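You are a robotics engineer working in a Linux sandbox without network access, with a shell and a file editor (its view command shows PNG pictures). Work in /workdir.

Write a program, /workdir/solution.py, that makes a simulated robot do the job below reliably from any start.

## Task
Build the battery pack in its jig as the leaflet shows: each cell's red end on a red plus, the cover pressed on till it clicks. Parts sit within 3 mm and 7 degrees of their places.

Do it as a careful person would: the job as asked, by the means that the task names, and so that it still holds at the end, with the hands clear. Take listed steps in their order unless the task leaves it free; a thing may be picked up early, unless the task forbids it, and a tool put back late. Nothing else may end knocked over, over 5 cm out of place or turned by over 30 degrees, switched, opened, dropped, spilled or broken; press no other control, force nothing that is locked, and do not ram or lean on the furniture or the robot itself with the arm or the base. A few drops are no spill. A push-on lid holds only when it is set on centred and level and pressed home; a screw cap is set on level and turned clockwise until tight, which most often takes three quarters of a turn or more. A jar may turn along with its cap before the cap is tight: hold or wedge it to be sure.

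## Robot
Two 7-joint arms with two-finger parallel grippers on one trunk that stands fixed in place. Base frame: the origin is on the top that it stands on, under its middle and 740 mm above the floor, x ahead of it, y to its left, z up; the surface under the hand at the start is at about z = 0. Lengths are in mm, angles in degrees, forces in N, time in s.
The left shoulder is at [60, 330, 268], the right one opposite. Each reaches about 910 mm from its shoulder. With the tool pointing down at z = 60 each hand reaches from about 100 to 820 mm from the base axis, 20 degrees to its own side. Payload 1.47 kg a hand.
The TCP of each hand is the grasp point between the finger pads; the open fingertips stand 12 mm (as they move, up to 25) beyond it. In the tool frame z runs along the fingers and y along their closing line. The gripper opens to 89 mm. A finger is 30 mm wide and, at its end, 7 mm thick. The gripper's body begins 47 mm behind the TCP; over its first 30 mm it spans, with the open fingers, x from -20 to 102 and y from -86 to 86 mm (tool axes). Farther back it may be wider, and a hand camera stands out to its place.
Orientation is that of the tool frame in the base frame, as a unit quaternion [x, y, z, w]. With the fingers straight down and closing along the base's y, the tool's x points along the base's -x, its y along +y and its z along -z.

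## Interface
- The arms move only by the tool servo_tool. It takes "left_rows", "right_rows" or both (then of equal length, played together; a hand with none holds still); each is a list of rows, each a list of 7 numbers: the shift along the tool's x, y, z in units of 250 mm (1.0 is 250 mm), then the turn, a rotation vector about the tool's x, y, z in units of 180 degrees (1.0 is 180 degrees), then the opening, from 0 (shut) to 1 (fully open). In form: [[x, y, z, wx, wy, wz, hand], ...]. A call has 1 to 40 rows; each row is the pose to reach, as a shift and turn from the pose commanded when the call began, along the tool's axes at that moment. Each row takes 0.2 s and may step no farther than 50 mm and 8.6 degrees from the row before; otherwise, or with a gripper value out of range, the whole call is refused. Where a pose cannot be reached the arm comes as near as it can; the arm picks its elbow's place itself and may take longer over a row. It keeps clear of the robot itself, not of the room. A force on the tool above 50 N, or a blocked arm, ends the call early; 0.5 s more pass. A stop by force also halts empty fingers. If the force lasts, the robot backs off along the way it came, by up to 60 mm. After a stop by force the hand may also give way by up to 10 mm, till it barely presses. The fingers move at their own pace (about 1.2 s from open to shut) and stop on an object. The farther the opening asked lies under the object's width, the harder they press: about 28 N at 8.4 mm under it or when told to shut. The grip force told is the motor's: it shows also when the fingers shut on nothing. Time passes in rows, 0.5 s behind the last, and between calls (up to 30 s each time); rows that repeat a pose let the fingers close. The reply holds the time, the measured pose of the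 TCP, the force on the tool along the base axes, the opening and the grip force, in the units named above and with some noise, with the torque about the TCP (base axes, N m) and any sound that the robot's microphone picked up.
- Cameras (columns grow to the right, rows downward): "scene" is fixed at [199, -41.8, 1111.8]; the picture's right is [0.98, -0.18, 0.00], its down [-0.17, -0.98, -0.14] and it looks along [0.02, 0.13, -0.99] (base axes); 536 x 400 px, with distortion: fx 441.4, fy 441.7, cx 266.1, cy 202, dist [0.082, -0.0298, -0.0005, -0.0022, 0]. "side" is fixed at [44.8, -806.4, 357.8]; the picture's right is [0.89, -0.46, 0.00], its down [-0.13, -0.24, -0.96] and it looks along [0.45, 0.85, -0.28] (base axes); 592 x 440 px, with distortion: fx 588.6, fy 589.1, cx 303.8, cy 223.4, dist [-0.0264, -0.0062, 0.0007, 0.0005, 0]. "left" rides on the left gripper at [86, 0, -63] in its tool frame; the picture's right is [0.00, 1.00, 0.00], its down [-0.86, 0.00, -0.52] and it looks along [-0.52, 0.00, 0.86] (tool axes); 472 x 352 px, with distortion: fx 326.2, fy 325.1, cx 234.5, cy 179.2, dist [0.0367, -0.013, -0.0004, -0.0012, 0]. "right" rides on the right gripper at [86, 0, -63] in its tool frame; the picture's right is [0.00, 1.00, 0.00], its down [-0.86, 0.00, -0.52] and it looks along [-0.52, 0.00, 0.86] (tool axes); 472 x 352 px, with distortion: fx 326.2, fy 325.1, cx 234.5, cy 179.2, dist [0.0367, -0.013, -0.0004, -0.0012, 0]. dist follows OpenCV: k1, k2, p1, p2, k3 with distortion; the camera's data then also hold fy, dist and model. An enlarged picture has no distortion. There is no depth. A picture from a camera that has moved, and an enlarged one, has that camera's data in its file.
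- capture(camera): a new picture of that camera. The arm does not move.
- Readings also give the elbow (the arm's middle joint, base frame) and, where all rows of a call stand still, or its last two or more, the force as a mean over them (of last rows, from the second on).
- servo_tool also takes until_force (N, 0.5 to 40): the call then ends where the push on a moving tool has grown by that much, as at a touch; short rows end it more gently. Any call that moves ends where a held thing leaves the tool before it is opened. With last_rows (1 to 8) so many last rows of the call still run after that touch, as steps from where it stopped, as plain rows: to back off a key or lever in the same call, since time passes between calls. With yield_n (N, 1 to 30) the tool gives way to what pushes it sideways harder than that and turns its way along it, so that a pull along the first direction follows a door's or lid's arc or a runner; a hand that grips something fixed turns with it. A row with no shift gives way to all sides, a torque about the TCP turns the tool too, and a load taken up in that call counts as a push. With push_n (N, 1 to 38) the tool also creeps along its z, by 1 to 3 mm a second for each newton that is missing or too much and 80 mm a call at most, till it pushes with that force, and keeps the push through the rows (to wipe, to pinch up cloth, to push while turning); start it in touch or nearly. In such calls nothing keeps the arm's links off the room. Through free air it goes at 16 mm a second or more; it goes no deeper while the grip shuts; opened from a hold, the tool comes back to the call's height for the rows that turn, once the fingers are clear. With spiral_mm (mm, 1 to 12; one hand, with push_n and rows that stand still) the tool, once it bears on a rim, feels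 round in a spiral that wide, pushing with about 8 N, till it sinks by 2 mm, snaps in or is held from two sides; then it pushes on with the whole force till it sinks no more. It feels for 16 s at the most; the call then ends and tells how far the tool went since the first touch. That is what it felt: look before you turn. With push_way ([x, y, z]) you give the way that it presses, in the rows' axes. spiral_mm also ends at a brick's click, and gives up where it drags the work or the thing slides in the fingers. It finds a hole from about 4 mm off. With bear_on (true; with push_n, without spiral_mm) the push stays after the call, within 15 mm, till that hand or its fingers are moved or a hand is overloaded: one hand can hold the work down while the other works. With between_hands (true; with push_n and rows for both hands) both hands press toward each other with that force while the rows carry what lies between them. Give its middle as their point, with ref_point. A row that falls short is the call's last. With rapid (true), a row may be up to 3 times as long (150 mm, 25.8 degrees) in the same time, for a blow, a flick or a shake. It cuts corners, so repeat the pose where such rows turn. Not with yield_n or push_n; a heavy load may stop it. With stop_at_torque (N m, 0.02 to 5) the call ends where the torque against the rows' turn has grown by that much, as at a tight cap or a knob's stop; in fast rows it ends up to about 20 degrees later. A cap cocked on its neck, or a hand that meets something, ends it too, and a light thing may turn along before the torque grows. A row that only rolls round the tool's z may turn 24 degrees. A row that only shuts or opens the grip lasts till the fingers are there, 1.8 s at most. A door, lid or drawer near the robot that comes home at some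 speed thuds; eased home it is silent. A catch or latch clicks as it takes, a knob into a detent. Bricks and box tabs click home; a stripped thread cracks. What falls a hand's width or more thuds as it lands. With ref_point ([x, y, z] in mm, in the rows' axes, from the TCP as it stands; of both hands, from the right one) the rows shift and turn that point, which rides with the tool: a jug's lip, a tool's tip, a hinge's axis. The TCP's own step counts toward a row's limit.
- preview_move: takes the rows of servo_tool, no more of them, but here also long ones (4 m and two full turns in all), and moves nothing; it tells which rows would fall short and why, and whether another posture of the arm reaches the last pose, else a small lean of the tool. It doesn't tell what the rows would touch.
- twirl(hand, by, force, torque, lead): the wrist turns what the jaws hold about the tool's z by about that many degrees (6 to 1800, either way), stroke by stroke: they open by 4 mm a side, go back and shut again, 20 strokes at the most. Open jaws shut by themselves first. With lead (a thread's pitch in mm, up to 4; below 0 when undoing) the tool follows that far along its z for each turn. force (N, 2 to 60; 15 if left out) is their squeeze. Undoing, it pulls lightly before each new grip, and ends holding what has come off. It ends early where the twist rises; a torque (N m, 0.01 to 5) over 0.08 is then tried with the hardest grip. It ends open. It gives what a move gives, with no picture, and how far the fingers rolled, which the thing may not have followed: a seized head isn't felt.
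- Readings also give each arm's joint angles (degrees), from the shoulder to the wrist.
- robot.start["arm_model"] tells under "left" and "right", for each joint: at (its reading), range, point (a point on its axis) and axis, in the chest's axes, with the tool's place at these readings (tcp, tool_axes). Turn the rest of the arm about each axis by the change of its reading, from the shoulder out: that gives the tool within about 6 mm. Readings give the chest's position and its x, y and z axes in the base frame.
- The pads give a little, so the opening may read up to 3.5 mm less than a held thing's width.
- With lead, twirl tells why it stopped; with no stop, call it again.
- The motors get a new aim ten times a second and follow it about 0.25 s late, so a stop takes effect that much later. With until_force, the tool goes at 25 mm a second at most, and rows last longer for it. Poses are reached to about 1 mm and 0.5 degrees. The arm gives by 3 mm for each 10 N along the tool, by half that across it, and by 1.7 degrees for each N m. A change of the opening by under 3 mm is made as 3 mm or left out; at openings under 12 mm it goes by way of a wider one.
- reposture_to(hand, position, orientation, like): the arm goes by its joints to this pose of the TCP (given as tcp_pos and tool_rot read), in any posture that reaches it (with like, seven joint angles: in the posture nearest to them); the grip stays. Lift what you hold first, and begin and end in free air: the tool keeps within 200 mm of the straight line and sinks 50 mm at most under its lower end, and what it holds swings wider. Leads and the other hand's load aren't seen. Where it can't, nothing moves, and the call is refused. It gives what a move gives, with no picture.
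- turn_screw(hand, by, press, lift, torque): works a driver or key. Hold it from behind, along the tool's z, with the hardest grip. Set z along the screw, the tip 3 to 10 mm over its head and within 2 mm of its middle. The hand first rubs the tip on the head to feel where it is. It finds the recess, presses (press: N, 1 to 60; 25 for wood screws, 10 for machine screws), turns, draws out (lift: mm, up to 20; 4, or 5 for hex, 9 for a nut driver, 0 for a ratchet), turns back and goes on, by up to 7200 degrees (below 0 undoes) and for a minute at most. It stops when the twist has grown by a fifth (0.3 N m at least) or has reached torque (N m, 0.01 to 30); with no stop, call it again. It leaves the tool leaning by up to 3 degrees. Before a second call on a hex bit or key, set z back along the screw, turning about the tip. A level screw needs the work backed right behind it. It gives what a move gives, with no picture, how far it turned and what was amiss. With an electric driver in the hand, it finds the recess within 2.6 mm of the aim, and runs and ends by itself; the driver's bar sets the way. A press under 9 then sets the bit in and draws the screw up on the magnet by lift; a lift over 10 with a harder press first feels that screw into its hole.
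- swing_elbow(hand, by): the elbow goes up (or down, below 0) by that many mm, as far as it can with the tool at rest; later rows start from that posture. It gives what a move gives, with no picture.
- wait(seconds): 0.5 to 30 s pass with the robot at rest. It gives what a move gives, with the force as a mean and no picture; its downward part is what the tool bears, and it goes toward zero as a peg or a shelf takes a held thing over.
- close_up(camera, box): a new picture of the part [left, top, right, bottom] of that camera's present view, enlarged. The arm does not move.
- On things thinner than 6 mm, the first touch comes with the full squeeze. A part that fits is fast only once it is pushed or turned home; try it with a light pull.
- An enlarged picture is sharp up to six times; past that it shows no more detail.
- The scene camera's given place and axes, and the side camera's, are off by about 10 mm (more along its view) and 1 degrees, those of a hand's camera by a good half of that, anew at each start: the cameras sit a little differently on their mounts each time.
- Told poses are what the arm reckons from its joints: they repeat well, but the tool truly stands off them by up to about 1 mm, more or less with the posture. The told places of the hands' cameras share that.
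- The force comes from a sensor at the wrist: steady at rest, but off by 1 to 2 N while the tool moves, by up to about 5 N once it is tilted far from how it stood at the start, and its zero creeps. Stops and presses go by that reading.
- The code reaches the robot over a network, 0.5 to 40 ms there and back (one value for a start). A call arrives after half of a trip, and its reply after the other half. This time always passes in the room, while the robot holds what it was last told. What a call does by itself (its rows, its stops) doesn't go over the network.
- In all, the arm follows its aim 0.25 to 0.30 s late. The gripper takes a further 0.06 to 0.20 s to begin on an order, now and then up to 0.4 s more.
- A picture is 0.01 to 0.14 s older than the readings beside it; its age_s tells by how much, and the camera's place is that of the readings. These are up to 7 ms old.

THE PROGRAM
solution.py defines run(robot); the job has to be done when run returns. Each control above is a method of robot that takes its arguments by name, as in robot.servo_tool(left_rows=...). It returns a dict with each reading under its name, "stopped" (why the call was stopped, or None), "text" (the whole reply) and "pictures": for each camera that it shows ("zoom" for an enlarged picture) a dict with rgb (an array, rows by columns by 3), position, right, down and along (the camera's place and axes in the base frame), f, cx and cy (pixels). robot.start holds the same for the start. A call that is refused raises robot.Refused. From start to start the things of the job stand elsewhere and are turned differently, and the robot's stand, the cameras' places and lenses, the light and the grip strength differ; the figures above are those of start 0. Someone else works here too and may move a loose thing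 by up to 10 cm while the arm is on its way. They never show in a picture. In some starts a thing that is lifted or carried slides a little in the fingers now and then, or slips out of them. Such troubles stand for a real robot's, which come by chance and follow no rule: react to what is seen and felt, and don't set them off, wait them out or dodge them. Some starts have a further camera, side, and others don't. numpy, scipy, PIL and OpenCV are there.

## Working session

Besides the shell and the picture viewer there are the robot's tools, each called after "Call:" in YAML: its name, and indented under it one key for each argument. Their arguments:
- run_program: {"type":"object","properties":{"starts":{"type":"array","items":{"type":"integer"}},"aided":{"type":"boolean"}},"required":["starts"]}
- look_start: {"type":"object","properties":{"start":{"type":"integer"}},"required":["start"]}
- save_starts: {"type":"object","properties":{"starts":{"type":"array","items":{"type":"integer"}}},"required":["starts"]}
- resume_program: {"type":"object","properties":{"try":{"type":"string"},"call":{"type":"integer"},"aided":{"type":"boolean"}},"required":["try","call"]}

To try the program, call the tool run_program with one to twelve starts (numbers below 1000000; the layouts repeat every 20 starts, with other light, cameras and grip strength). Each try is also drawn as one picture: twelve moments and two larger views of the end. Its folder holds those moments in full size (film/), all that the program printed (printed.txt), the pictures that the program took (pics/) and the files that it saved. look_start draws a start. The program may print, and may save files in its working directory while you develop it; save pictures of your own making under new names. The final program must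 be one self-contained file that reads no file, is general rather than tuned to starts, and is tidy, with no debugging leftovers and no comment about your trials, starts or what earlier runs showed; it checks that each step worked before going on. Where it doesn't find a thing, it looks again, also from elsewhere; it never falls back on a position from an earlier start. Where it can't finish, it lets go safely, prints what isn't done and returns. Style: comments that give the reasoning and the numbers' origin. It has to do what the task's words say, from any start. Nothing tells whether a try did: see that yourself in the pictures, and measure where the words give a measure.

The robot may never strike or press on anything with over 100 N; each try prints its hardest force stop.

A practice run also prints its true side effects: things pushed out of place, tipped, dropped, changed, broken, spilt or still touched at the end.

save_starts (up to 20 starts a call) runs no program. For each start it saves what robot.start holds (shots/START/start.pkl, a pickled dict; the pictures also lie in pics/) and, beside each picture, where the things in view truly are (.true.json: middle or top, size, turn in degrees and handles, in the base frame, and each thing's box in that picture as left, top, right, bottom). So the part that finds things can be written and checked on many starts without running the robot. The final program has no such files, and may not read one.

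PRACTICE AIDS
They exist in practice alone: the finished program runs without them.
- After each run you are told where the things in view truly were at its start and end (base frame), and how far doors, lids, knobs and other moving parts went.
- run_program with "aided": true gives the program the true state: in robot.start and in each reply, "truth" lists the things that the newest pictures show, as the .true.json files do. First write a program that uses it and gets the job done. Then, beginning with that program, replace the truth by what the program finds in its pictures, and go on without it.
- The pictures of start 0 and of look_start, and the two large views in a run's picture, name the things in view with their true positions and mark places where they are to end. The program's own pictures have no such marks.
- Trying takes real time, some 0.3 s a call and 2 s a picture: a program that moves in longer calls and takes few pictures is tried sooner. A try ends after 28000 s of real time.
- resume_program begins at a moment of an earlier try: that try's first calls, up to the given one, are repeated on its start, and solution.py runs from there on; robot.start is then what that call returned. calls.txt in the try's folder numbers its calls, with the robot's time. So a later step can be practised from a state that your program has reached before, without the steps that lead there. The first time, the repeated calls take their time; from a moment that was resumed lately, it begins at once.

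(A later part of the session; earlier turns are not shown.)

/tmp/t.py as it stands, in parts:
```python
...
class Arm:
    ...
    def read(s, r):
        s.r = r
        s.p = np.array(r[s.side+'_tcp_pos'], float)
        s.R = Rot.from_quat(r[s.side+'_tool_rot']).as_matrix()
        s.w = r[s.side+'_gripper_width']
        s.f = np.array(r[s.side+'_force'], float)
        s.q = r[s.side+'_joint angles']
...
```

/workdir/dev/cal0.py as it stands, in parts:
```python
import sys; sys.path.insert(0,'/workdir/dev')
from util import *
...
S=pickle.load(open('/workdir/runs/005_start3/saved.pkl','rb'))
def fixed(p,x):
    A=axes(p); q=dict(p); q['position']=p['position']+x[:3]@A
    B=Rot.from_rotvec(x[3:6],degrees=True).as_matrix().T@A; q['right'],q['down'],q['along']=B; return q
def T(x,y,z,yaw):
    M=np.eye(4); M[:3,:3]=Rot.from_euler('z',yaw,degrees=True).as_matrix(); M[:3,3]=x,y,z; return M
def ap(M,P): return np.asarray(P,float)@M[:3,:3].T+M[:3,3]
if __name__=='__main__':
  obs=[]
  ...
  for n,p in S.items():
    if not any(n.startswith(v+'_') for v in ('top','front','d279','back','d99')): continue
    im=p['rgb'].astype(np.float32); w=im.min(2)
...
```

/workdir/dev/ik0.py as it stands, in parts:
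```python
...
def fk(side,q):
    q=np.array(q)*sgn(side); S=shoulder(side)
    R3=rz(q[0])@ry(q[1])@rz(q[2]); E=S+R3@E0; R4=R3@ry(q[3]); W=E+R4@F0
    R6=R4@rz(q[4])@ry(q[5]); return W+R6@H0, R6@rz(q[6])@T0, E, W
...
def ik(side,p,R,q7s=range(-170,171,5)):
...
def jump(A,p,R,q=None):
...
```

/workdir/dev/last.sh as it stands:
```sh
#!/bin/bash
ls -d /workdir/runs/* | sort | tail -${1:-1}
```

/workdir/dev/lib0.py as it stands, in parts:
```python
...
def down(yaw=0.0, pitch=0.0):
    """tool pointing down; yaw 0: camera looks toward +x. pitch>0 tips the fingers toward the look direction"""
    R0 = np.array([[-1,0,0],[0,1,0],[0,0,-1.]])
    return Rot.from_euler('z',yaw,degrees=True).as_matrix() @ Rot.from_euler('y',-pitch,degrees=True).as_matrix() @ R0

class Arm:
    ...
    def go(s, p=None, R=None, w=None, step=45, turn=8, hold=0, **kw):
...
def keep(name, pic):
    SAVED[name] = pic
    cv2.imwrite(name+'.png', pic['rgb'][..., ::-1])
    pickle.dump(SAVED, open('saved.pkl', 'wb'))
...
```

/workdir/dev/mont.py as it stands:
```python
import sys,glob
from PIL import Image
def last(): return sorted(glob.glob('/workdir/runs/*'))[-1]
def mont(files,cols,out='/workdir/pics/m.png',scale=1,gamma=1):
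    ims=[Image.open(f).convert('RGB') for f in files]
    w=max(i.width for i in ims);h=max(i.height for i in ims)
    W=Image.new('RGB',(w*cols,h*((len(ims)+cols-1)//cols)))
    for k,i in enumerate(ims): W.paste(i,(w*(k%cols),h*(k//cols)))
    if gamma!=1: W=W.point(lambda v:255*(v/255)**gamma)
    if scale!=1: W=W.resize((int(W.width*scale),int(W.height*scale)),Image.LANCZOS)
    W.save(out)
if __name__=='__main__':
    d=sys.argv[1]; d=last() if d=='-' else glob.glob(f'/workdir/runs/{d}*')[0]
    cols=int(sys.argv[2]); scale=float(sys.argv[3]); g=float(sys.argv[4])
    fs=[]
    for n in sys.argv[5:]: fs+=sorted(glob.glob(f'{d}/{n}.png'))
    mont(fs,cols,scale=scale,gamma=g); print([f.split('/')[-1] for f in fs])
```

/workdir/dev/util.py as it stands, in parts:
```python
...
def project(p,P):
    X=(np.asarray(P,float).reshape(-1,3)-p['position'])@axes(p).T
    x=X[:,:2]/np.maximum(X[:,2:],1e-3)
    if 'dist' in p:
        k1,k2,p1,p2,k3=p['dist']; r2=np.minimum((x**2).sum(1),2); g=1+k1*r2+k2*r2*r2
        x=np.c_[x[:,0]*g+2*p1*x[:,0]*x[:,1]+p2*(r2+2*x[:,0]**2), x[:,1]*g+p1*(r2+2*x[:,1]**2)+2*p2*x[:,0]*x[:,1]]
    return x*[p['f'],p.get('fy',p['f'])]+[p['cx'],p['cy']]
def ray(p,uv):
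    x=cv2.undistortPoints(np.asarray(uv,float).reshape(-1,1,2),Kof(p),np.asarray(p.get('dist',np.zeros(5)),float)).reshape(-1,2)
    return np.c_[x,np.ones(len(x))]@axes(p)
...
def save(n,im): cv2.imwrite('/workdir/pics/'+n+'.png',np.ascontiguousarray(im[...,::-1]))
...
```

```bash
cd /workdir; d=$(dev/last.sh); head -12 $d/printed.txt | cut -c1-200; grep TOUCH $d/printed.txt; python3 dev/mont.py - 3 1.0 0.7 f89 f55 f18 f0 fs h18 h0 se_0 sb_0
```

```text
left jump [345.9 196.7 597.2] err [-0.1  0.1  0.1] want [  25.   -5.    0.   55.    0.  130. -160.] got [  28.   -5.   -2.   55.   -0.  130. -160.] dt 2.2 None
right to [350. -76. 250.] at [349.4 -76.6 250.1] f [-0.2 -0.1 -0.1] w 88.8 q [48.4, -17.3, -6.4, 130.9, -2.2, 66.3, -146.2] None
right to [367.3 -66.6 208. ] at [367.4 -66.9 207.6] f [ 0.   0.2 -0.1] w 88.8 q [48.1, -11.1, -7.1, 132.2, -1.7, 58.8, -147.2] None
right to [ 378.2 -135.8  208. ] at [ 377.8 -136.1  207.9] f [ 0.  -0.1 -0.3] w 88.8 q [43.9, -17.9, -11.8, 138.3, -4.1, 59.2, -154.4] None
right to [316.8  -3.7 208. ] at [316.   -4.1 207.9] f [ 0.1 -0.1 -0.1] w 88.8 q [51.7, -9.1, 0.2, 130.3, -0.2, 58.9, -137.1] None
right to [327.8 -72.9 118. ] at [327.8 -73.5 117.9] f [-0.3  0.2  0.2] w 88.8 q [47.9, -8.8, -4.1, 146.5, -1.0, 42.3, -144.7] None
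right to [330.  60. 150.] at [329.8  60.5 150. ] f [-0.2  0.5 -0.3] w 88.8 q [52.7, 6.3, 2.8, 122.9, -0.6, 50.8, -133.4] None
right to [452. 133. 130.] at [452.1 132.8 130.7] f [ 0.3 -0.1  0.7] w 88.8 q [44.4, 47.4, 1.3, 62.5, 10.7, 86.4, -146.0] None
right to [412. 133. 120.] at [411.6 133.  120.5] f [ 0.1  0.3 -0.1] w 88.8 q [67.7, 28.6, -17.6, 98.0, 10.1, 54.8, -52.7] None
right to [303.4 115.8 120. ] at [302.8 115.3 120.5] f [-0.1  0.1  0.4] w 88.8 q [86.4, 21.8, -31.0, 109.5, 21.4, 60.4, 35.7] None
right to [412. 133. 120.] at [410.9 132.7 118.9] f [-0.2 -0.1  0.1] w 88.8 q [75.6, 34.0, -30.1, 92.4, 22.0, 63.4, 29.4] None
side [  85.9 -912.4  389.5] 60.15880024033403
TOUCH 0 0.0 [ 419.8 -330.3   24.5] [-0.5 -0.3  1.1]
TOUCH 12 12.0 [ 420.  -330.    25.4] [-0.3  0.1  1.1]
TOUCH 18 18.0 [ 420.3 -330.    25.5] [-0.1  0.   0.9]
TOUCH 30 30.0 [ 420.3 -329.9   25.3] [0.2 0.  0.6]
TOUCH 45 44.9 [ 420.1 -329.4   23.9] [-0.1  0.1  1.1]
TOUCH 55 54.7 [ 419.4 -330.2   22.3] [-0.1  0.4  1.1]
TOUCH 65 64.8 [ 420.3 -329.6   20.5] [0.4 0.4 0.4]
TOUCH 75 75.1 [ 419.9 -331.2   17.6] [0.  0.2 1.5]
TOUCH 89 88.8 [ 420.  -329.4   12.5] [0.3 0.3 0.6]
['f89.png', 'f55.png', 'f18.png', 'f0.png', 'fs.png', 'h18.png', 'h0.png', 'se_0.png', 'sb_0.png']
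```

View /workdir/pics/m.png

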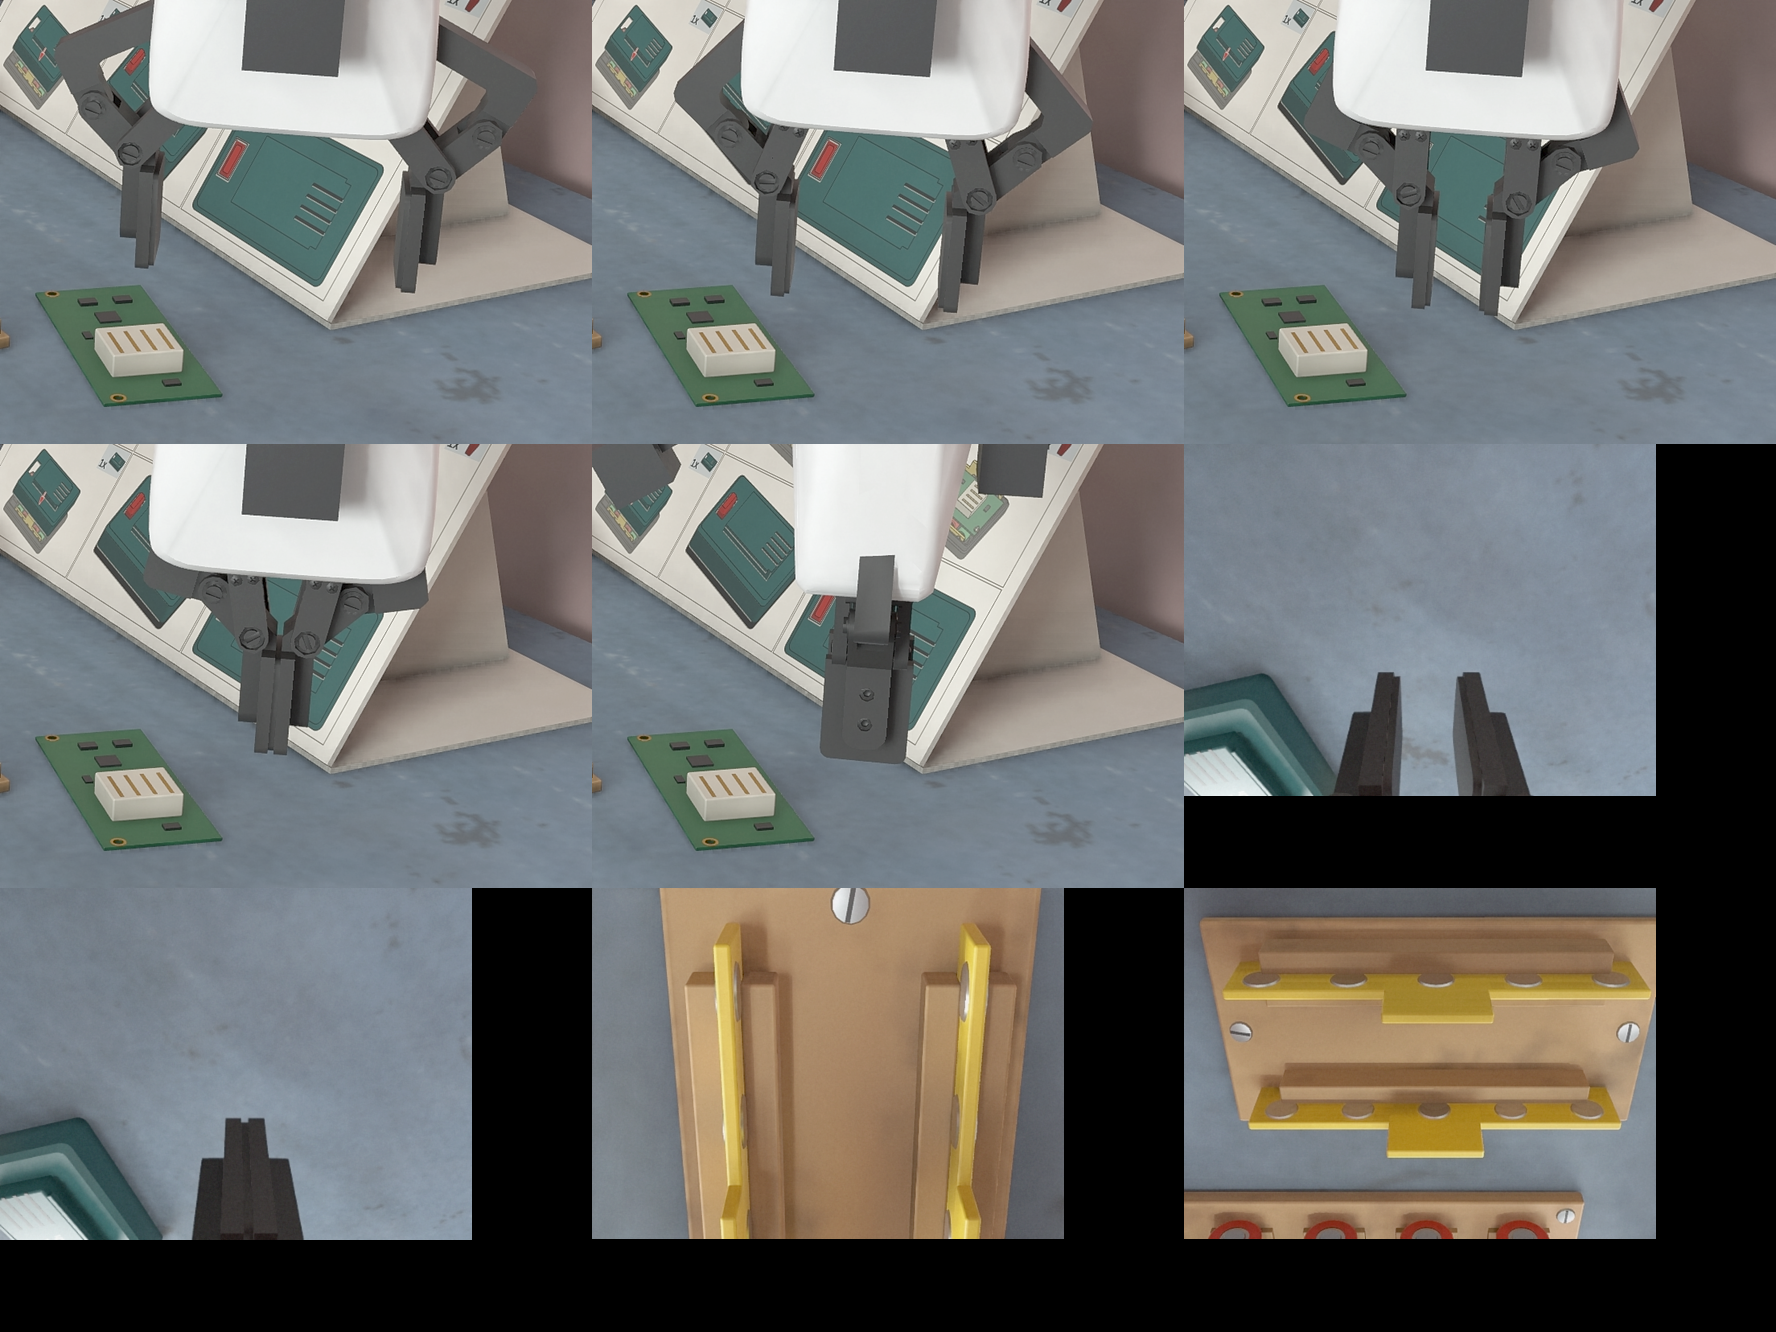

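```bash
cd /workdir; python3 - <<'EOF'
s=open('dev/cal0.py').read()
s=s.replace("def fixed(","S.update(pickle.load(open('/workdir/runs/006_start3/saved.pkl','rb')))\nVS=('top','front','d279','back','d99','c0','c1','c2','c3')\ndef fixed(")
s=s.replace("for v in ('top','front','d279','back','d99')","for v in VS")
open('dev/cal0.py','w').write(s)
EOF
python3 dev/cal0.py
```

```text
87 [11.57 11.42] [11.61  2.32]
[ -3.38   0.49   7.29  -0.02   0.01  -0.01 309.6  -85.2  -81.01  22.24  24.06  11.21]
top 10 [-1.95  0.38] [0.37 0.44]
front 16 [0.48 0.8 ] [0.23 0.25]
d279 5 [0.16 0.09] [0.2  0.93]
back 9 [-0.25 -0.1 ] [0.08 0.21]
d99 9 [ 0.28 -0.34] [0.14 0.76]
c0 6 [-1.87  0.83] [0.18 0.19]
c1 6 [ 0.17 -0.54] [0.17 0.15]
c2 15 [ 0.34 -0.33] [0.28 0.14]
c3 11 [ 0.09 -0.82] [0.27 0.22]
[0.17 0.26 0.25 0.07 0.05 0.04 0.04 0.04 0.06 0.03 0.04 0.18]
```

```bash
cd /workdir; cat >> dev/cal0.py <<'EOF'
  # per-view position fix with the pitch held at 22
  def grid2(g): return np.array([[g[0]+22*(i-2),s*g[1],g[2]] for i in range(5) for s in (-1,1)])
  J=T(308.2,-76.2,0,-81)
  def cam(n,x):
    v=[i for i,v in enumerate(VS) if n.startswith(v)][0]
    q=fixed(S[n],x[:6]); q['position']=q['position']+x[9+3*v:12+3*v]; return q
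  def res2(x):
    G=ap(J,grid2(x[6:9]))
    return np.concatenate([project(cam(n,x),G[j])[0]-uv for n,j,uv,_ in obs]+[x[9:]*0.5])
  r=least_squares(res2,[0]*6+[9,24,10]+[0]*(3*len(VS)),loss='soft_l1',f_scale=0.3); print(r.x[:9]); print(r.x[9:].reshape(-1,3).T, np.median(np.abs(r.fun)))
  out={}
  for n in S:
    if any(n==v or n.startswith(v+'_') for v in VS): out[n]=cam(n,r.x)
    elif n[0] in 'skbuv' and n!='scene': out[n]=fixed(S[n],r.x[:6])
  pickle.dump(out,open('/workdir/dev/views.pkl','wb'))
EOF
python3 dev/cal0.py | tail -4
cat > dev/tomo.py <<'EOF'
import sys; sys.path.insert(0,'/workdir/dev')
from util import *
from cal0 import T,ap
V=pickle.load(open('/workdir/dev/views.pkl','rb'))
def tomo(M,views,axis,ar,ur,zr,res=0.05,gain=1):
    us=np.arange(*ur,res); zs=np.arange(zr[1],zr[0],-res); U,Z=np.meshgrid(us,zs); out=np.zeros((*U.shape,3))
    cols=[(1,0,0),(0,1,0),(0,0.3,1),(0.6,0.6,0),(0.6,0,0.6)]
    for v,col in zip(views,cols):
        acc=np.zeros((*U.shape,3)); n=np.zeros(U.shape)
        for name,p in V.items():
            if not name.startswith(v+'_'): continue
            im=np.log(p['rgb'].astype(np.float32)+6)
            for a in np.linspace(*ar,9):
                P=np.stack([np.full_like(U,a),U,Z] if axis=='x' else [U,np.full_like(U,a),Z],-1)
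                uv=project(p,ap(M,P.reshape(-1,3))).reshape(*U.shape,2).astype(np.float32)
                ok=(uv[...,0]>1)&(uv[...,0]<im.shape[1]-2)&(uv[...,1]>1)&(uv[...,1]<im.shape[0]-2)
                acc+=cv2.remap(im,uv[...,0],uv[...,1],cv2.INTER_CUBIC)*ok[...,None]; n+=ok
        acc/=np.maximum(n,1)[...,None]; acc=cv2.GaussianBlur(acc,(0,0),1.5)
        g=np.sqrt((np.gradient(acc,axis=0)**2+np.gradient(acc,axis=1)**2).sum(2))/res*cv2.erode((n>0).astype(np.uint8),np.ones((9,9)))
        out+=np.tanh(g*gain)[...,None]*col
    out=(np.clip(out,0,1)*255).astype(np.uint8)
    for u in range(int(np.ceil(ur[0])),int(ur[1])+1):
        for z in range(int(np.ceil(zr[0])),int(zr[1])+1):
            cv2.circle(out,(round((u-ur[0])/res),round((zr[1]-z)/res)),2 if u%5==0 and z%5==0 else 0,(255,255,255),-1)
        if u%5==0: cv2.putText(out,str(u),(round((u-ur[0])/res)-8,out.shape[0]-3),0,0.4,(255,255,255))
    for z in range(int(zr[0]),int(zr[1])+1):
        if z%5==0: cv2.putText(out,str(z),(0,round((zr[1]-z)/res)+4),0,0.4,(255,255,255))
    out[:,-2:]=255; out[-2:]=255
    return out
J=T(308.2,-76.2,0,-81)
if __name__=='__main__':
    a=tomo(J,['top','front','back'],'x',(-5,25),(-58,-28),(-2,30),0.07)
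    b=tomo(J,['top','front','back'],'x',(-5,25),(28,58),(-2,30),0.07)
    c=tomo(J,['top','d99','d279'],'y',(-8,8),(-90,-35),(-2,42),0.07)
    d=tomo(J,['top','d99','d279'],'y',(-8,8),(35,90),(-2,42),0.07)
    top=np.hstack([a,b]); bot=np.hstack([c,d]); top=np.pad(top,((0,0),(0,bot.shape[1]-top.shape[1]),(0,0)))
    save('m',np.vstack([top,bot]))
EOF
python3 dev/tomo.py
```

```text
[-2.6   0.62  9.57  0.12 -0.19 -0.12  8.98 23.77 11.53]
[[ 0.28  0.18  0.11 -0.06 -0.08 -0.3  -0.79  0.03 -0.3 ]
 [-0.34  0.19 -0.3   0.08  0.23 -0.14  0.88 -0.36 -0.06]
 [ 0.01  0.41 -0.21  0.24 -0.2  -0.22  0.19 -0.75  0.36]] 0.11361902447555394
```

View /workdir/pics/m.png

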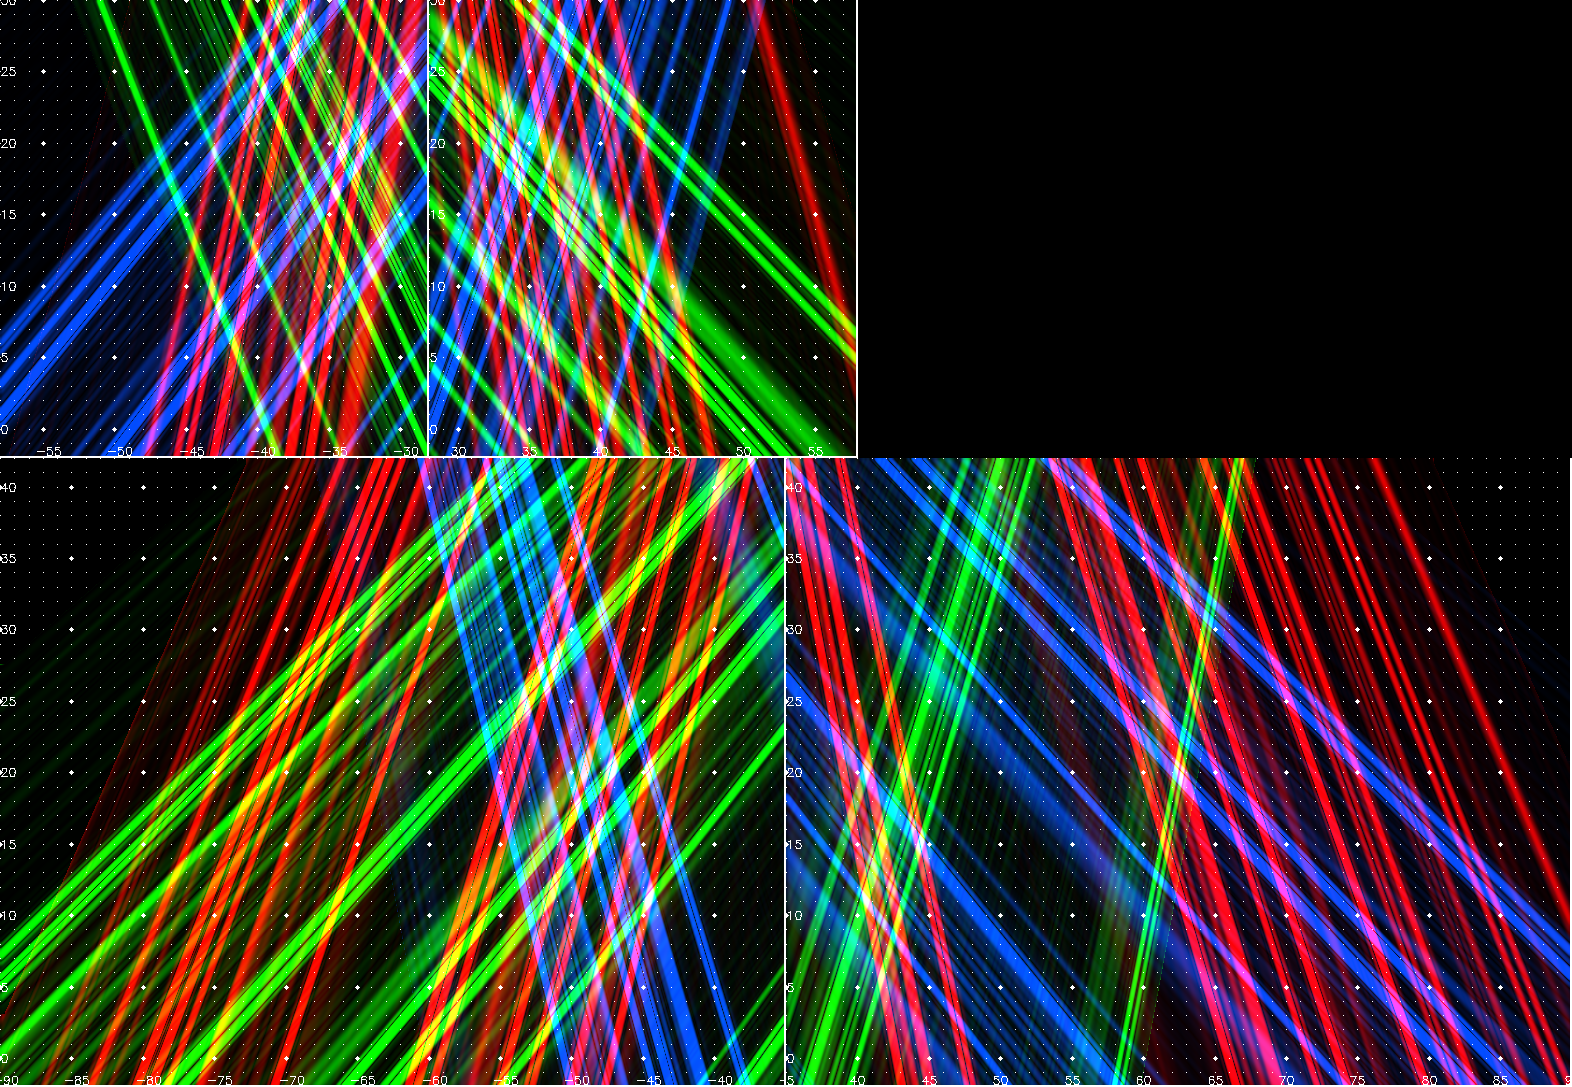

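```bash
cd /workdir; python3 - <<'EOF'
s=open('dev/cal0.py').read()
s=s.replace("VS=('top',","S.update({'q'+k:v for k,v in pickle.load(open('/workdir/runs/004_start3/saved.pkl','rb')).items() if k[:3] in ('top','fro','d54')})\nVS=('qtop','qfront','qd54','top',")
open('dev/cal0.py','w').write(s)
EOF
python3 dev/cal0.py | tail -4
cat > dev/tri.py <<'EOF'
import sys; sys.path.insert(0,'/workdir/dev')
from util import *
from cal0 import T,ap
V=pickle.load(open('/workdir/dev/views.pkl','rb'))
def mk(names,cols,scale,w=472,h=351):
    def f(u,v):
        u=(u+.5)/scale; v=(v+.5)/scale; i=int(u//w); j=int(v//h); p=V[names[j*cols+i]]
        d=ray(p,[u-i*w-.5,v-j*h-.5])[0]; return p['position'],d/np.linalg.norm(d)
    return f
def tri(M,*rays):
    A=sum(np.eye(3)-np.outer(d,d) for o,d in rays); b=sum((np.eye(3)-np.outer(d,d))@o for o,d in rays); P=np.linalg.solve(A,b)
    return ap(np.linalg.inv(M),P), round(max(np.linalg.norm(np.cross(P-o,d)) for o,d in rays),2)
def atz(M,r,z): o,d=r; return ap(np.linalg.inv(M),o+d*(z-o[2])/d[2])
J=T(308.2,-76.2,0,-81)
if __name__=='__main__':
  t=mk(['qtop_2','qtop_0','qtop_3','qtop_1'],2,1.7); f=mk(['qfront_3','qfront_1','qd54_2','qd54_1'],2,1.6)
  for n,r in dict(pinA=(t(138,272),f(85,88),f(175,685)),pinB=(t(1362,273),f(1320,88),f(1442,798)),screw=(t(78,457),f(37,90)),
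    postA=(t(145,938),f(160,345)),postA2=(t(200,938),f(210,345)),postB=(t(1310,941),f(1222,347)),postB2=(t(1363,941),f(1268,347)),
    pock1=(t(1366,863),f(1280,279)),pock2=(t(1503,863),f(1405,279)),stopA=(t(213,1042),f(224,380)),stopB=(t(1296,1046),f(1201,381)),
    div=(t(392,997),f(372,341)),div2=(t(412,997),f(392,341)),plate=(t(53,1163),),block=(t(349,1158),f(353,423)),block2=(t(145,1158),f(177,423)),blk3=(t(53,1160),f(105,423)),floor=(t(1440,1029),f(1335,327))).items():
    if len(r)>1: print(n,*tri(J,*r))
  for n,uv,z in [('screwB',(1581,458),7),('pk',(1362,325),33),('pk',(1512,325),33),('pkin',(1372,346),30),('pkin',(1484,346),30),('pkin',(1484,567),30),('pkfl',(1443,350),11.5),('pkfl',(1443,560),11.5),('pin',(125,272),35),('pin',(160,272),35),
     ('stop',(213,127),20),('stop',(213,157),20),('stop',(1297,128),20),('wall',(600,165),20),('wall',(600,176),20),('wall',(600,999),20),('wall',(600,1010),20),('rim',(600,123),25),('rim',(600,107),25),('out',(600,86),20),('rim',(600,1051),25),('out',(600,1081),20),('out',(1553,200),20),('out',(113,200),20),('div',(387,180),20),('div',(409,180),20),('div',(576,180),20),('lab',(436,195),11.5),('lab',(571,326),11.5)]:
    print(n,atz(J,t(*uv),z))
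EOF
python3 dev/tri.py
```

```text
[-2.41  0.21  9.82  0.05 -0.23 -0.16  9.04 23.78 11.22]
[[-0.11 -0.08 -0.17  0.42  0.15  0.08 -0.05 -0.04 -0.36 -0.85 -0.05 -0.26]
 [-0.31  0.16  0.58 -0.4   0.11 -0.31  0.05  0.15 -0.16  0.85 -0.4  -0.15]
 [-0.28  0.28 -0.3  -0.    0.41 -0.13  0.21 -0.13 -0.17  0.33 -0.79  0.41]] 0.13704558733282113
pinA [ 65.89 -19.78  37.26] 0.24
pinB [-47.94 -19.71  36.48] 0.39
screw [85.38 -0.17  7.17] 0.04
postA [68.56 23.7  30.67] 0.1
postA2 [62.17 23.72 30.64] 0.21
postB [-45.15  23.67  30.56] 0.31
postB2 [-51.12  23.68  30.51] 0.3
pock1 [-52.02  15.18  27.  ] 0.11
pock2 [-67.85  15.2   26.86] 0.24
stopA [64.14 37.37 22.7 ] 0.25
stopB [-45.92  37.35  22.48] 0.3
div [43.16 32.41 19.97] 0.32
div2 [40.56 32.42 19.97] 0.14
block [49.81 53.89 14.6 ] 0.04
block2 [75.93 53.83 14.71] 0.37
blk3 [87.27 54.14 14.53] 0.03
floor [-67.18  37.59  10.64] 0.52
screwB [-85.    -0.08   7.  ]
pk [-49.43 -14.76  33.  ]
pk [-65.76 -14.72  33.  ]
pkin [-51.48 -12.67  30.  ]
pkin [-63.9  -12.65  30.  ]
pkin [-64.84  11.95  30.  ]
pkfl [-65.65 -13.29  11.5 ]
pkfl [-66.57  12.45  11.5 ]
pin [ 68.26 -20.06  35.  ]
pin [ 64.5  -20.05  35.  ]
stop [ 62.94 -37.99  20.  ]
stop [ 63.06 -34.63  20.  ]
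stop [-45.01 -38.18  20.  ]
wall [ 18.44 -33.59  20.  ]
wall [ 18.45 -32.36  20.  ]
wall [17.64 32.69 20.  ]
wall [17.65 34.04 20.  ]
rim [ 17.99 -37.35  25.  ]
rim [ 17.97 -39.1   25.  ]
out [ 18.35 -42.43  20.  ]
rim [17.32 38.04 25.  ]
out [17.74 42.81 20.  ]
out [-74.88 -29.96  20.  ]
out [ 74.82 -29.81  20.  ]
div [ 43.04 -31.98  20.  ]
div [ 40.5  -31.97  20.  ]
div [ 21.22 -31.91  20.  ]
lab [ 38.94 -31.53  11.5 ]
lab [ 22.85 -15.91  11.5 ]
```

```bash
cd /workdir; sed -i 's/g\[0\]+22\*(i-2)/g[0]+22.4*(i-2)/' dev/cal0.py; python3 dev/cal0.py | tail -4 | head -1; cat > /tmp/b.py <<'EOF'
import sys; sys.path.insert(0,'/workdir/dev')
from tri import *
m=mk(['s9_0','s9_1','k9_0','k9_1','k99_0','b0_0','b0_1','b1_1'],3,1.2)
B=T(433,-169,0,-97.2)
print('board')
for n,r in dict(h2=(m(74,843),m(597,866)),c=(m(65,1197),m(657,1137)),k1=(m(209,854),m(753,944)),k2=(m(451,852),m(1008,945)),k3=(m(217,1125),m(793,1138)),k4=(m(452,1124),m(1013,1138)),g=(m(223,885),m(772,970)),g2=(m(404,1094),m(967,1123))).items(): print(n,*tri(B,*r))
for n,uv,z in [('h1',(1669,531),1.6),('ring',(1641,531),1.6),('hole',(1651,531),1.6),('top',(1300,475),1.6),('right',(1690,840),1.6),('left',(49,850),1.6),('bot',(500,1196),1.6),('kb',(765,888),1.6),('kb',(1008,888),1.6),('chip',(1373,642),3.2),('chip',(1458,726),3.2),('c2',(1252,550),3),('c2',(1305,580),3),('c3',(1534,610),3),('c3',(1582,678),3),('c4',(1531,748),3),('c4',(1578,815),3),('c5',(1252,780),3),('c5',(1305,809),3),('c6',(130,1022),3),('c6',(168,1082),3)]: print(n,atz(B,m(*uv),z))
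print('cell'); C=T(308,118,0,-81)
for uv in [(687,570),(766,570),(1062,570),(900,521),(900,623),(696,730),(771,730),(1051,730)]: print(atz(C,m(*uv),15.2 if uv[0]==900 else 22))
m2=mk(['u0_0','u1_0','v1','v1_0','v1_1','v2','v2_0','v2_1','s9'],3,1.1,h=352)
U=T(175,-184,0,78); print('button')
for n,r in dict(t1=(m2(328,259),m2(822,193)),t2=(m2(365,283),m2(773,198)),t3=(m2(252,368),m2(776,347)),s1=(m2(327,207),m2(846,153)),s2=(m2(389,254),m2(747,166)),b=(m2(318,17),m2(831,42)),b2=(m2(370,57),m2(752,54))).items(): print(n,*tri(U,*r))
W=T(232,-395,0,76); print('cover')
for n,r in dict(h1=(m2(883,576),m2(823,1058)),h2=(m2(961,576),m2(815,1016)),h3=(m2(961,576),m2(823,1058)),h4=(m2(883,576),m2(815,1016)),h5=(m2(859,693),m2(693,1038)),h6=(m2(932,693),m2(708,1080)),
  s1=(m2(312,506),m2(435,1014)),s4=(m2(320,601),m2(309,1045)),s0=(m2(146,506),m2(390,851)),r=(m2(836,560),m2(850,1004)),r2=(m2(169,446),m2(475,865)),t=(m2(144,460),m2(455,838))).items(): print(n,*tri(W,*r))
for n,uv,z in [('top',(700,459),33),('sh',(700,431),30),('sh',(1022,445),30),('top',(1005,490),33),('tb',(300,424),33),('t',(178,637),42),('lip',(700,566),42),('lip',(700,579),42),('far',(300,657),31)]: print(n,atz(W,m2(*uv),z))
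m3=mk(['f','f','f','f','f','f','f','se_0','sb_0'],3,1,w=592,h=444)
Q=T(392,130,0,-81); print('strip')
for n,uv,z in [('c',(536,82),26),('c',(536,97),26),('tab',(205,150),36),('tab',(205,166),36),('root',(200,85),26),('c',(643,80),26),('tab',(974,150),36),('root',(977,83),26),('far',(462,318),26),('far',(462,332),26),('farb',(438,237),4)]: print(n,atz(Q,m(*uv),z))
def r3(n,u,v): p=V[n]; d=ray(p,[u,v])[0]; return p['position'],d/np.linalg.norm(d)
for a,b in [(m(536,90),r3('sb_0',1836-1184-0,0)),]: pass
print(tri(Q,m(643,88),r3('sb_0',1620-1184,1125-888)),tri(Q,m(536,90),r3('sb_0',1250-1184,1125-888)),tri(Q,m(205,158),r3('sb_0',1388-1184,1154-888)),tri(Q,m(974,158),r3('sb_0',1483-1184,1154-888)))
for uv,z in [((714,948),26),((729,948),26),((721,1215),36),((738,1215),36),((687,985),14),((750,985),14),((775,985),14)]: print(atz(Q,r3('se_0',uv[0]-592,uv[1]-888),z))
EOF
python3 /tmp/b.py
```

```text
[-2.43  0.78  6.41  0.04 -0.23 -0.16  9.18 24.21 10.91]
board
h2 [ 58.9  -18.59   2.56] 0.19
c [61.65 28.83  2.72] 0.19
k1 [ 38.37 -16.02  14.52] 0.1
k2 [  8.45 -16.28  14.8 ] 0.09
k3 [38.42 17.77 13.46] 0.2
k4 [ 8.46 17.58 13.41] 0.14
g [ 36.7  -12.24  14.62] 0.1
g2 [14.49 13.68 14.45] 0.16
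h1 [-57.85 -20.39   1.6 ]
ring [-54.15 -20.38   1.6 ]
hole [-55.47 -20.38   1.6 ]
top [ -8.94 -27.55   1.6 ]
right [-62.37  20.8    1.6 ]
left [ 62.38 -17.74   1.6 ]
bot [ 2.18 28.72  1.6 ]
kb [ 39.27 -14.79   1.6 ]
kb [  8.94 -14.98   1.6 ]
chip [-18.72  -5.7    3.2 ]
chip [-30.23   5.38   3.2 ]
c2 [ -2.62 -17.67   3.  ]
c2 [ -9.64 -13.79   3.  ]
c3 [-39.96  -9.94   3.  ]
c3 [-46.6   -1.02   3.  ]
c4 [-40.09   8.3    3.  ]
c4 [-46.67  17.29   3.  ]
c5 [-2.8  12.68  3.  ]
c5 [-9.95 16.57  3.  ]
c6 [51.83  5.04  3.  ]
c6 [46.94 13.09  3.  ]
cell
[-62.49  32.08  22.  ]
[-62.47  18.39  22.  ]
[-62.39 -32.88  22.  ]
[-55.97  -4.98  15.2 ]
[-76.   -5.3  15.2]
[-94.49  32.05  22.  ]
[-94.46  18.3   22.  ]
[-94.35 -32.99  22.  ]
button
t1 [-2.66 -5.56 39.39] 0.76
t2 [  1.97 -14.2   54.4 ] 0.45
t3 [ 4.    2.62 57.46] 0.74
s1 [-6.   -3.26 24.5 ] 1.31
s2 [  3.99 -19.28  55.56] 0.86
b [ -5.72  -3.38 -21.68] 1.09
b2 [  4.23 -19.31  19.38] 1.08
cover
h1 [-51.38 -19.21  42.45] 3.65
h2 [-69.54 -12.19  18.46] 4.37
h3 [-68.41 -15.22  30.01] 0.07
h4 [-52.26 -16.23  31.42] 0.12
h5 [-52.19  14.    30.64] 0.14
h6 [-68.39  14.54  30.04] 0.15
s1 [ 24.33 -12.83  43.53] 0.02
s4 [24.36 11.62 43.19] 0.22
s0 [ 56.49 -13.44  44.08] 0.07
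r [-40.12 -25.78  41.89] 0.35
r2 [ 50.02 -26.35  43.41] 0.02
t [ 55.29 -23.96  43.81] 0.41
top [-14.3  -42.13  33.  ]
sh [-14.29 -46.16  30.  ]
sh [-73.65 -43.12  30.  ]
top [-71.5  -35.63  33.  ]
tb [ 26.64 -24.83  33.  ]
t [56.21 22.38 42.  ]
lip [-14.62 -25.03  42.  ]
lip [-14.77 -22.2   42.  ]
far [31.92 38.51 31.  ]
strip
c [-50.89  -2.99  26.  ]
c [-51.43  -0.9   26.  ]
tab [-12.02  -0.88  36.  ]
tab [-12.19   1.37  36.  ]
root [-12.03  -2.6   26.  ]
c [52.8  -3.24 26.  ]
tab [13.75 -0.7  36.  ]
root [13.77 -2.79 26.  ]
far [-50.65  35.45  26.  ]
far [-51.24  38.18  26.  ]
farb [-52.59  40.05   4.  ]
(array([54.27,  0.01, 22.96]), np.float64(0.04)) (array([-51.98,   0.01,  23.2 ]), np.float64(0.36)) (array([-11.77,  -0.05,  36.36]), np.float64(0.28)) (array([13.94,  0.09, 36.46]), np.float64(0.17))
[-52.27  -0.54  26.  ]
[-52.28   1.74  26.  ]
[-12.2   -0.85  36.  ]
[-12.21   1.95  36.  ]
[-44.06  -6.86  14.  ]
[-44.07   3.67  14.  ]
[-44.07   7.85  14.  ]
```

```bash
cd /workdir; cat > dev/e6.py <<'EOF'
import builtins
def quiet(f,*a,**k):
    p=builtins.print; builtins.print=lambda *a,**k:None
    try: return f(*a,**k)
    finally: builtins.print=p
def planar(p,R):
    qs=[q for q in ik('right',np.array(p,float),R,range(-174,175,2)) if abs(q[4])<60 and abs(q[2])<60]
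    return min(qs,key=lambda q:abs(q[2])+abs(q[4]))
def run(robot):
    L, A = Arm(robot,'left'), Arm(robot,'right')
    q=np.array([20,-15,0,50,0,150,-160.]); p,R,_,_=fk('left',q); jump(L,p,R,q)
    keep('scene',robot.capture(camera='scene')['pictures']['scene'])
    quiet(A.go,(330,-30,300))
    R=down(-81); P=np.array([208,24,120.]); jump(A,P,R,planar(P,R))
    def err(t): return np.round(np.r_[A.p-t,Rot.from_matrix(A.R@R.T).as_rotvec(degrees=True)],2).tolist()
    for t in ([208,24,90],[208,24,70],[230,24,70],[208,24,70],[208,50,70],[208,24,70]):
        t=np.array(t,float); quiet(A.go,t,step=10); print('move',t,err(t))
        A.read(robot.wait(seconds=1)); print('   wait',err(t))
        for k in range(3):
            quiet(A.go,A.cp+(t-A.p)); print('   fix',err(t),np.round(A.cp-t,2))
    off=A.cp-t
    for z in (68,66,64,60,56,50):
        t=np.array([208,24,z*1.]); quiet(A.go,t+off,step=3); print('down',z,err(t))
    quiet(A.go,(208,24,120),w=74,hold=3)
    for yaw in (-81,99):
        R=down(yaw); P=np.array([205,230,130.]); jump(A,P,R,planar(P,R))
        A.go((192,316,90))
        rows=A.rows((192,316,34),R,74/89,step=10)
        r=robot.preview_move(right_rows=[[float(v) for v in x] for x in rows]); print(r['text'],[k for k in r])
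        A.go((192,316,50)); keep(f'near{yaw}',robot.capture(camera='scene')['pictures']['scene'])
        A.go((205,230,130.))
    r=robot.preview_move(right_rows=[[0,0,-.1,0,0,0,.5],[0,0,-3,0,0,0,.5]]); print(r['text'])
EOF
cat dev/lib0.py dev/ik0.py dev/e6.py > solution.py
```

```text
(no output)
```

Call:
run_program:
  starts: [16]

```text
start 16: the program ran to its end; ended at 63 s after 54 calls; force stops 0; side effects: none; picture: runs/007_start16/film.png
truly, at the start (base frame, mm): battery cell middle [192.0, 316.0, 15.0], turned -81.0 degrees; battery cell middle [198.0, 284.0, 15.0], turned -81.0 degrees; battery cell middle [203.0, 251.0, 15.0], turned -81.0 degrees; battery cell middle [208.0, 218.0, 15.0], turned -81.0 degrees; battery cell middle [213.0, 186.0, 15.0], turned -81.0 degrees; contact strip middle [292.0, 230.0, 20.0], turned -81.0 degrees; contact strip middle [332.0, 236.0, 20.0], turned -81.0 degrees; circuit board middle [344.0, -204.0, 7.0], turned 84.0 degrees; release button middle [378.0, -332.0, 23.0], turned -117.0 degrees; battery cover middle [150.0, -189.0, 21.0], turned -42.0 degrees; battery leaflet middle [523.0, 46.0, 133.0], turned -84.0 degrees; battery lower shell middle [208.0, 24.0, 22.0], turned -81.0 degrees
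truly, at the end (base frame, mm): battery cell middle [192.0, 316.0, 15.0], turned -81.0 degrees; battery cell middle [198.0, 284.0, 15.0], turned -81.0 degrees; battery cell middle [203.0, 251.0, 15.0], turned -81.0 degrees; battery cell middle [208.0, 218.0, 15.0], turned -81.0 degrees; battery cell middle [213.0, 186.0, 15.0], turned -81.0 degrees; contact strip middle [292.0, 230.0, 20.0], turned -81.0 degrees; contact strip middle [332.0, 236.0, 20.0], turned -81.0 degrees; circuit board middle [344.0, -204.0, 7.0], turned 84.0 degrees; release button middle [378.0, -332.0, 23.0], turned -117.0 degrees; battery cover middle [150.0, -189.0, 21.0], turned -42.0 degrees; battery lower shell middle [208.0, 24.0, 22.0], turned -81.0 degrees; battery leaflet middle [523.0, 46.0, 133.0], turned -84.0 degrees
4] [ 0.2  0.2 -0.2]
   fix [-0.3, -0.2, -0.9, -0.09, 0.07, 0.24] [-0.5 -0.2 -0.5]
   fix [-0.4, -0.3, 0.1, -0.09, 0.07, 0.24] [-0.2  0.   0.4]
move [208.  24.  70.] [0.1, 0.1, -0.1, 0.0, 0.0, 0.08]
   wait [0.0, 0.1, -0.1, -0.09, 0.07, 0.24]
   fix [0.0, 0.1, -0.1, -0.09, 0.07, 0.24] [ 0.  -0.1  0.1]
   fix [0.0, 0.1, -0.1, -0.09, 0.07, 0.24] [ 0.  -0.2  0.2]
   fix [0.0, 0.1, -0.1, -0.09, 0.07, 0.24] [ 0.  -0.3  0.3]
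down 68 [0.0, 0.2, 0.9, -0.09, 0.07, 0.24]
down 66 [0.6, -0.5, 0.4, -0.09, 0.07, 0.24]
down 64 [-0.3, -0.8, 0.3, -0.09, 0.07, 0.24]
down 60 [-0.2, -0.6, 0.5, -0.09, 0.07, 0.24]
down 56 [-0.2, -0.5, -0.1, -0.09, 0.07, 0.24]
down 50 [-0.3, -0.6, 0.3, -0.09, 0.07, 0.24]
right jump [205. 230. 130.] err [-0.1  0.8  0.3] want [ 77.  26.  -1.  98.   1.  55. -24.] got [ 76.  26.  -1.  98.   0.  56. -24.] dt 1.6 None
right to [192. 316.  90.] at [195.2 294.5  99. ] f [ 0.2  0.  -0.4] w 74.0 q [77.6, 40.4, 0.3, 80.7, -0.2, 58.8, -21.1] None
right hand would fall short: row 5, 6 (row 5: the arm would meet the robot's body; short by 4.0 mm and 0.0 degrees; no clear posture reaches the last pose from here; it does with the tool turned by [-2.0, 15.0, 0.0] degrees about the base axes) ['stopped', 'text', 'right hand would fall short', 'pictures']
right to [192. 316.  50.] at [196.  294.6  59.9] f [ 0.   0.  -0.2] w 74.0 q [77.3, 43.5, 0.6, 82.3, -0.5, 54.0, -21.0] None
right to [205. 230. 130.] at [208.1 208.7 139.4] f [ 0.2 -0.1 -0.4] w 74.0 q [73.7, 21.8, 1.0, 103.5, -0.4, 54.5, -24.2] None
right jump [205. 230. 130.] err [0.3 1.4 0.5] want [ 77.  26.  -1.  98.   1.  55. 156.] got [ 77.  26.  -2.  98.   1.  56. 156.] dt 4.2 None
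right to [192. 316.  90.] at [194.7 294.4 100. ] f [ 0.2  0.2 -0.1] w 74.0 q [78.7, 40.3, -1.1, 80.8, 0.7, 58.9, 158.4] None
right hand would fall short: row 6 (row 6: the arm would meet the robot's body; short by 12.0 mm and 0.0 degrees; no clear posture reaches the last pose from here; it does with the tool turned by [-2.0, 15.0, 0.0] degrees about the base axes) ['stopped', 'text', 'right hand would fall short', 'pictures']
right to [192. 316.  50.] at [195.5 295.3  60.3] f [ 0.2  0.2 -0.2] w 74.0 q [78.6, 43.7, -1.1, 81.9, 0.9, 54.5, 158.3] None
right to [205. 230. 130.] at [207.9 207.7 140.3] f [0.4 0.2 0. ] w 74.0 q [76.3, 21.7, -1.9, 103.5, 0.8, 54.8, 155.1] None
right hand would fall short: row 2 (row 2: the arm would meet the other arm; short by 553.0 mm and 0.0 degrees; no clear posture reaches the last pose from here)
```

```bash
cd /workdir; d=$(dev/last.sh); head -22 $d/printed.txt | cut -c1-200
```

```text
left jump [212.4 274.5 637.1] err [-0.4 -0.1 -0.4] want [  20.  -15.    0.   50.    0.  150. -160.] got [  22.  -15.   -1.   50.   -0.  150. -159.] dt 6.8 None
right jump [208.  24. 120.] err [-0.2 -0.3 -0.1] want [ 65.  -7.   2. 144.   0.  43. -32.] got [ 62.  -7.   5. 144.   1.  43. -32.] dt 3.6 None
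move [208.  24.  90.] [-0.1, 0.2, 0.4, -0.09, 0.07, 0.24]
   wait [-0.1, 0.0, 0.1, -0.09, 0.07, 0.24]
   fix [-0.2, 0.0, 0.1, -0.09, 0.07, 0.24] [ 0.1  0.  -0.1]
   fix [0.5, 0.3, 0.0, -0.09, 0.07, 0.24] [ 0.3  0.  -0.2]
   fix [-0.3, -0.3, 0.0, -0.09, 0.07, 0.24] [-0.2 -0.3 -0.2]
move [208.  24.  70.] [-0.2, -0.2, 0.0, -0.09, 0.07, 0.24]
   wait [-0.2, -0.3, -0.1, -0.09, 0.07, 0.24]
   fix [0.5, 0.3, 0.1, -0.09, 0.07, 0.24] [0.2 0.3 0.1]
   fix [-0.4, -0.2, -0.4, -0.09, 0.07, 0.24] [-0.3  0.   0. ]
   fix [0.6, 0.3, 0.9, -0.09, 0.07, 0.24] [0.1 0.2 0.4]
move [230.  24.  70.] [0.1, 0.0, -0.3, -0.09, 0.07, 0.24]
   wait [-0.3, 0.0, -0.3, -0.09, 0.07, 0.24]
   fix [-0.3, 0.0, -0.3, -0.09, 0.07, 0.24] [0.3 0.  0.3]
   fix [0.7, 0.6, 0.6, -0.09, 0.07, 0.24] [0.6 0.  0.6]
   fix [0.1, -0.8, -0.5, -0.09, 0.07, 0.24] [-0.1 -0.6  0. ]
move [208.  24.  70.] [0.1, 0.3, -0.1, -0.16, -0.01, 0.24]
   wait [0.2, 0.2, -0.2, -0.09, 0.07, 0.24]
   fix [0.2, 0.2, -0.2, -0.09, 0.07, 0.24] [-0.2 -0.2  0.2]
   fix [-0.8, -0.2, 0.7, -0.09, 0.07, 0.24] [-0.4 -0.4  0.4]
   fix [0.4, 0.0, -0.2, -0.09, 0.07, 0.24] [ 0.4 -0.2 -0.3]
```

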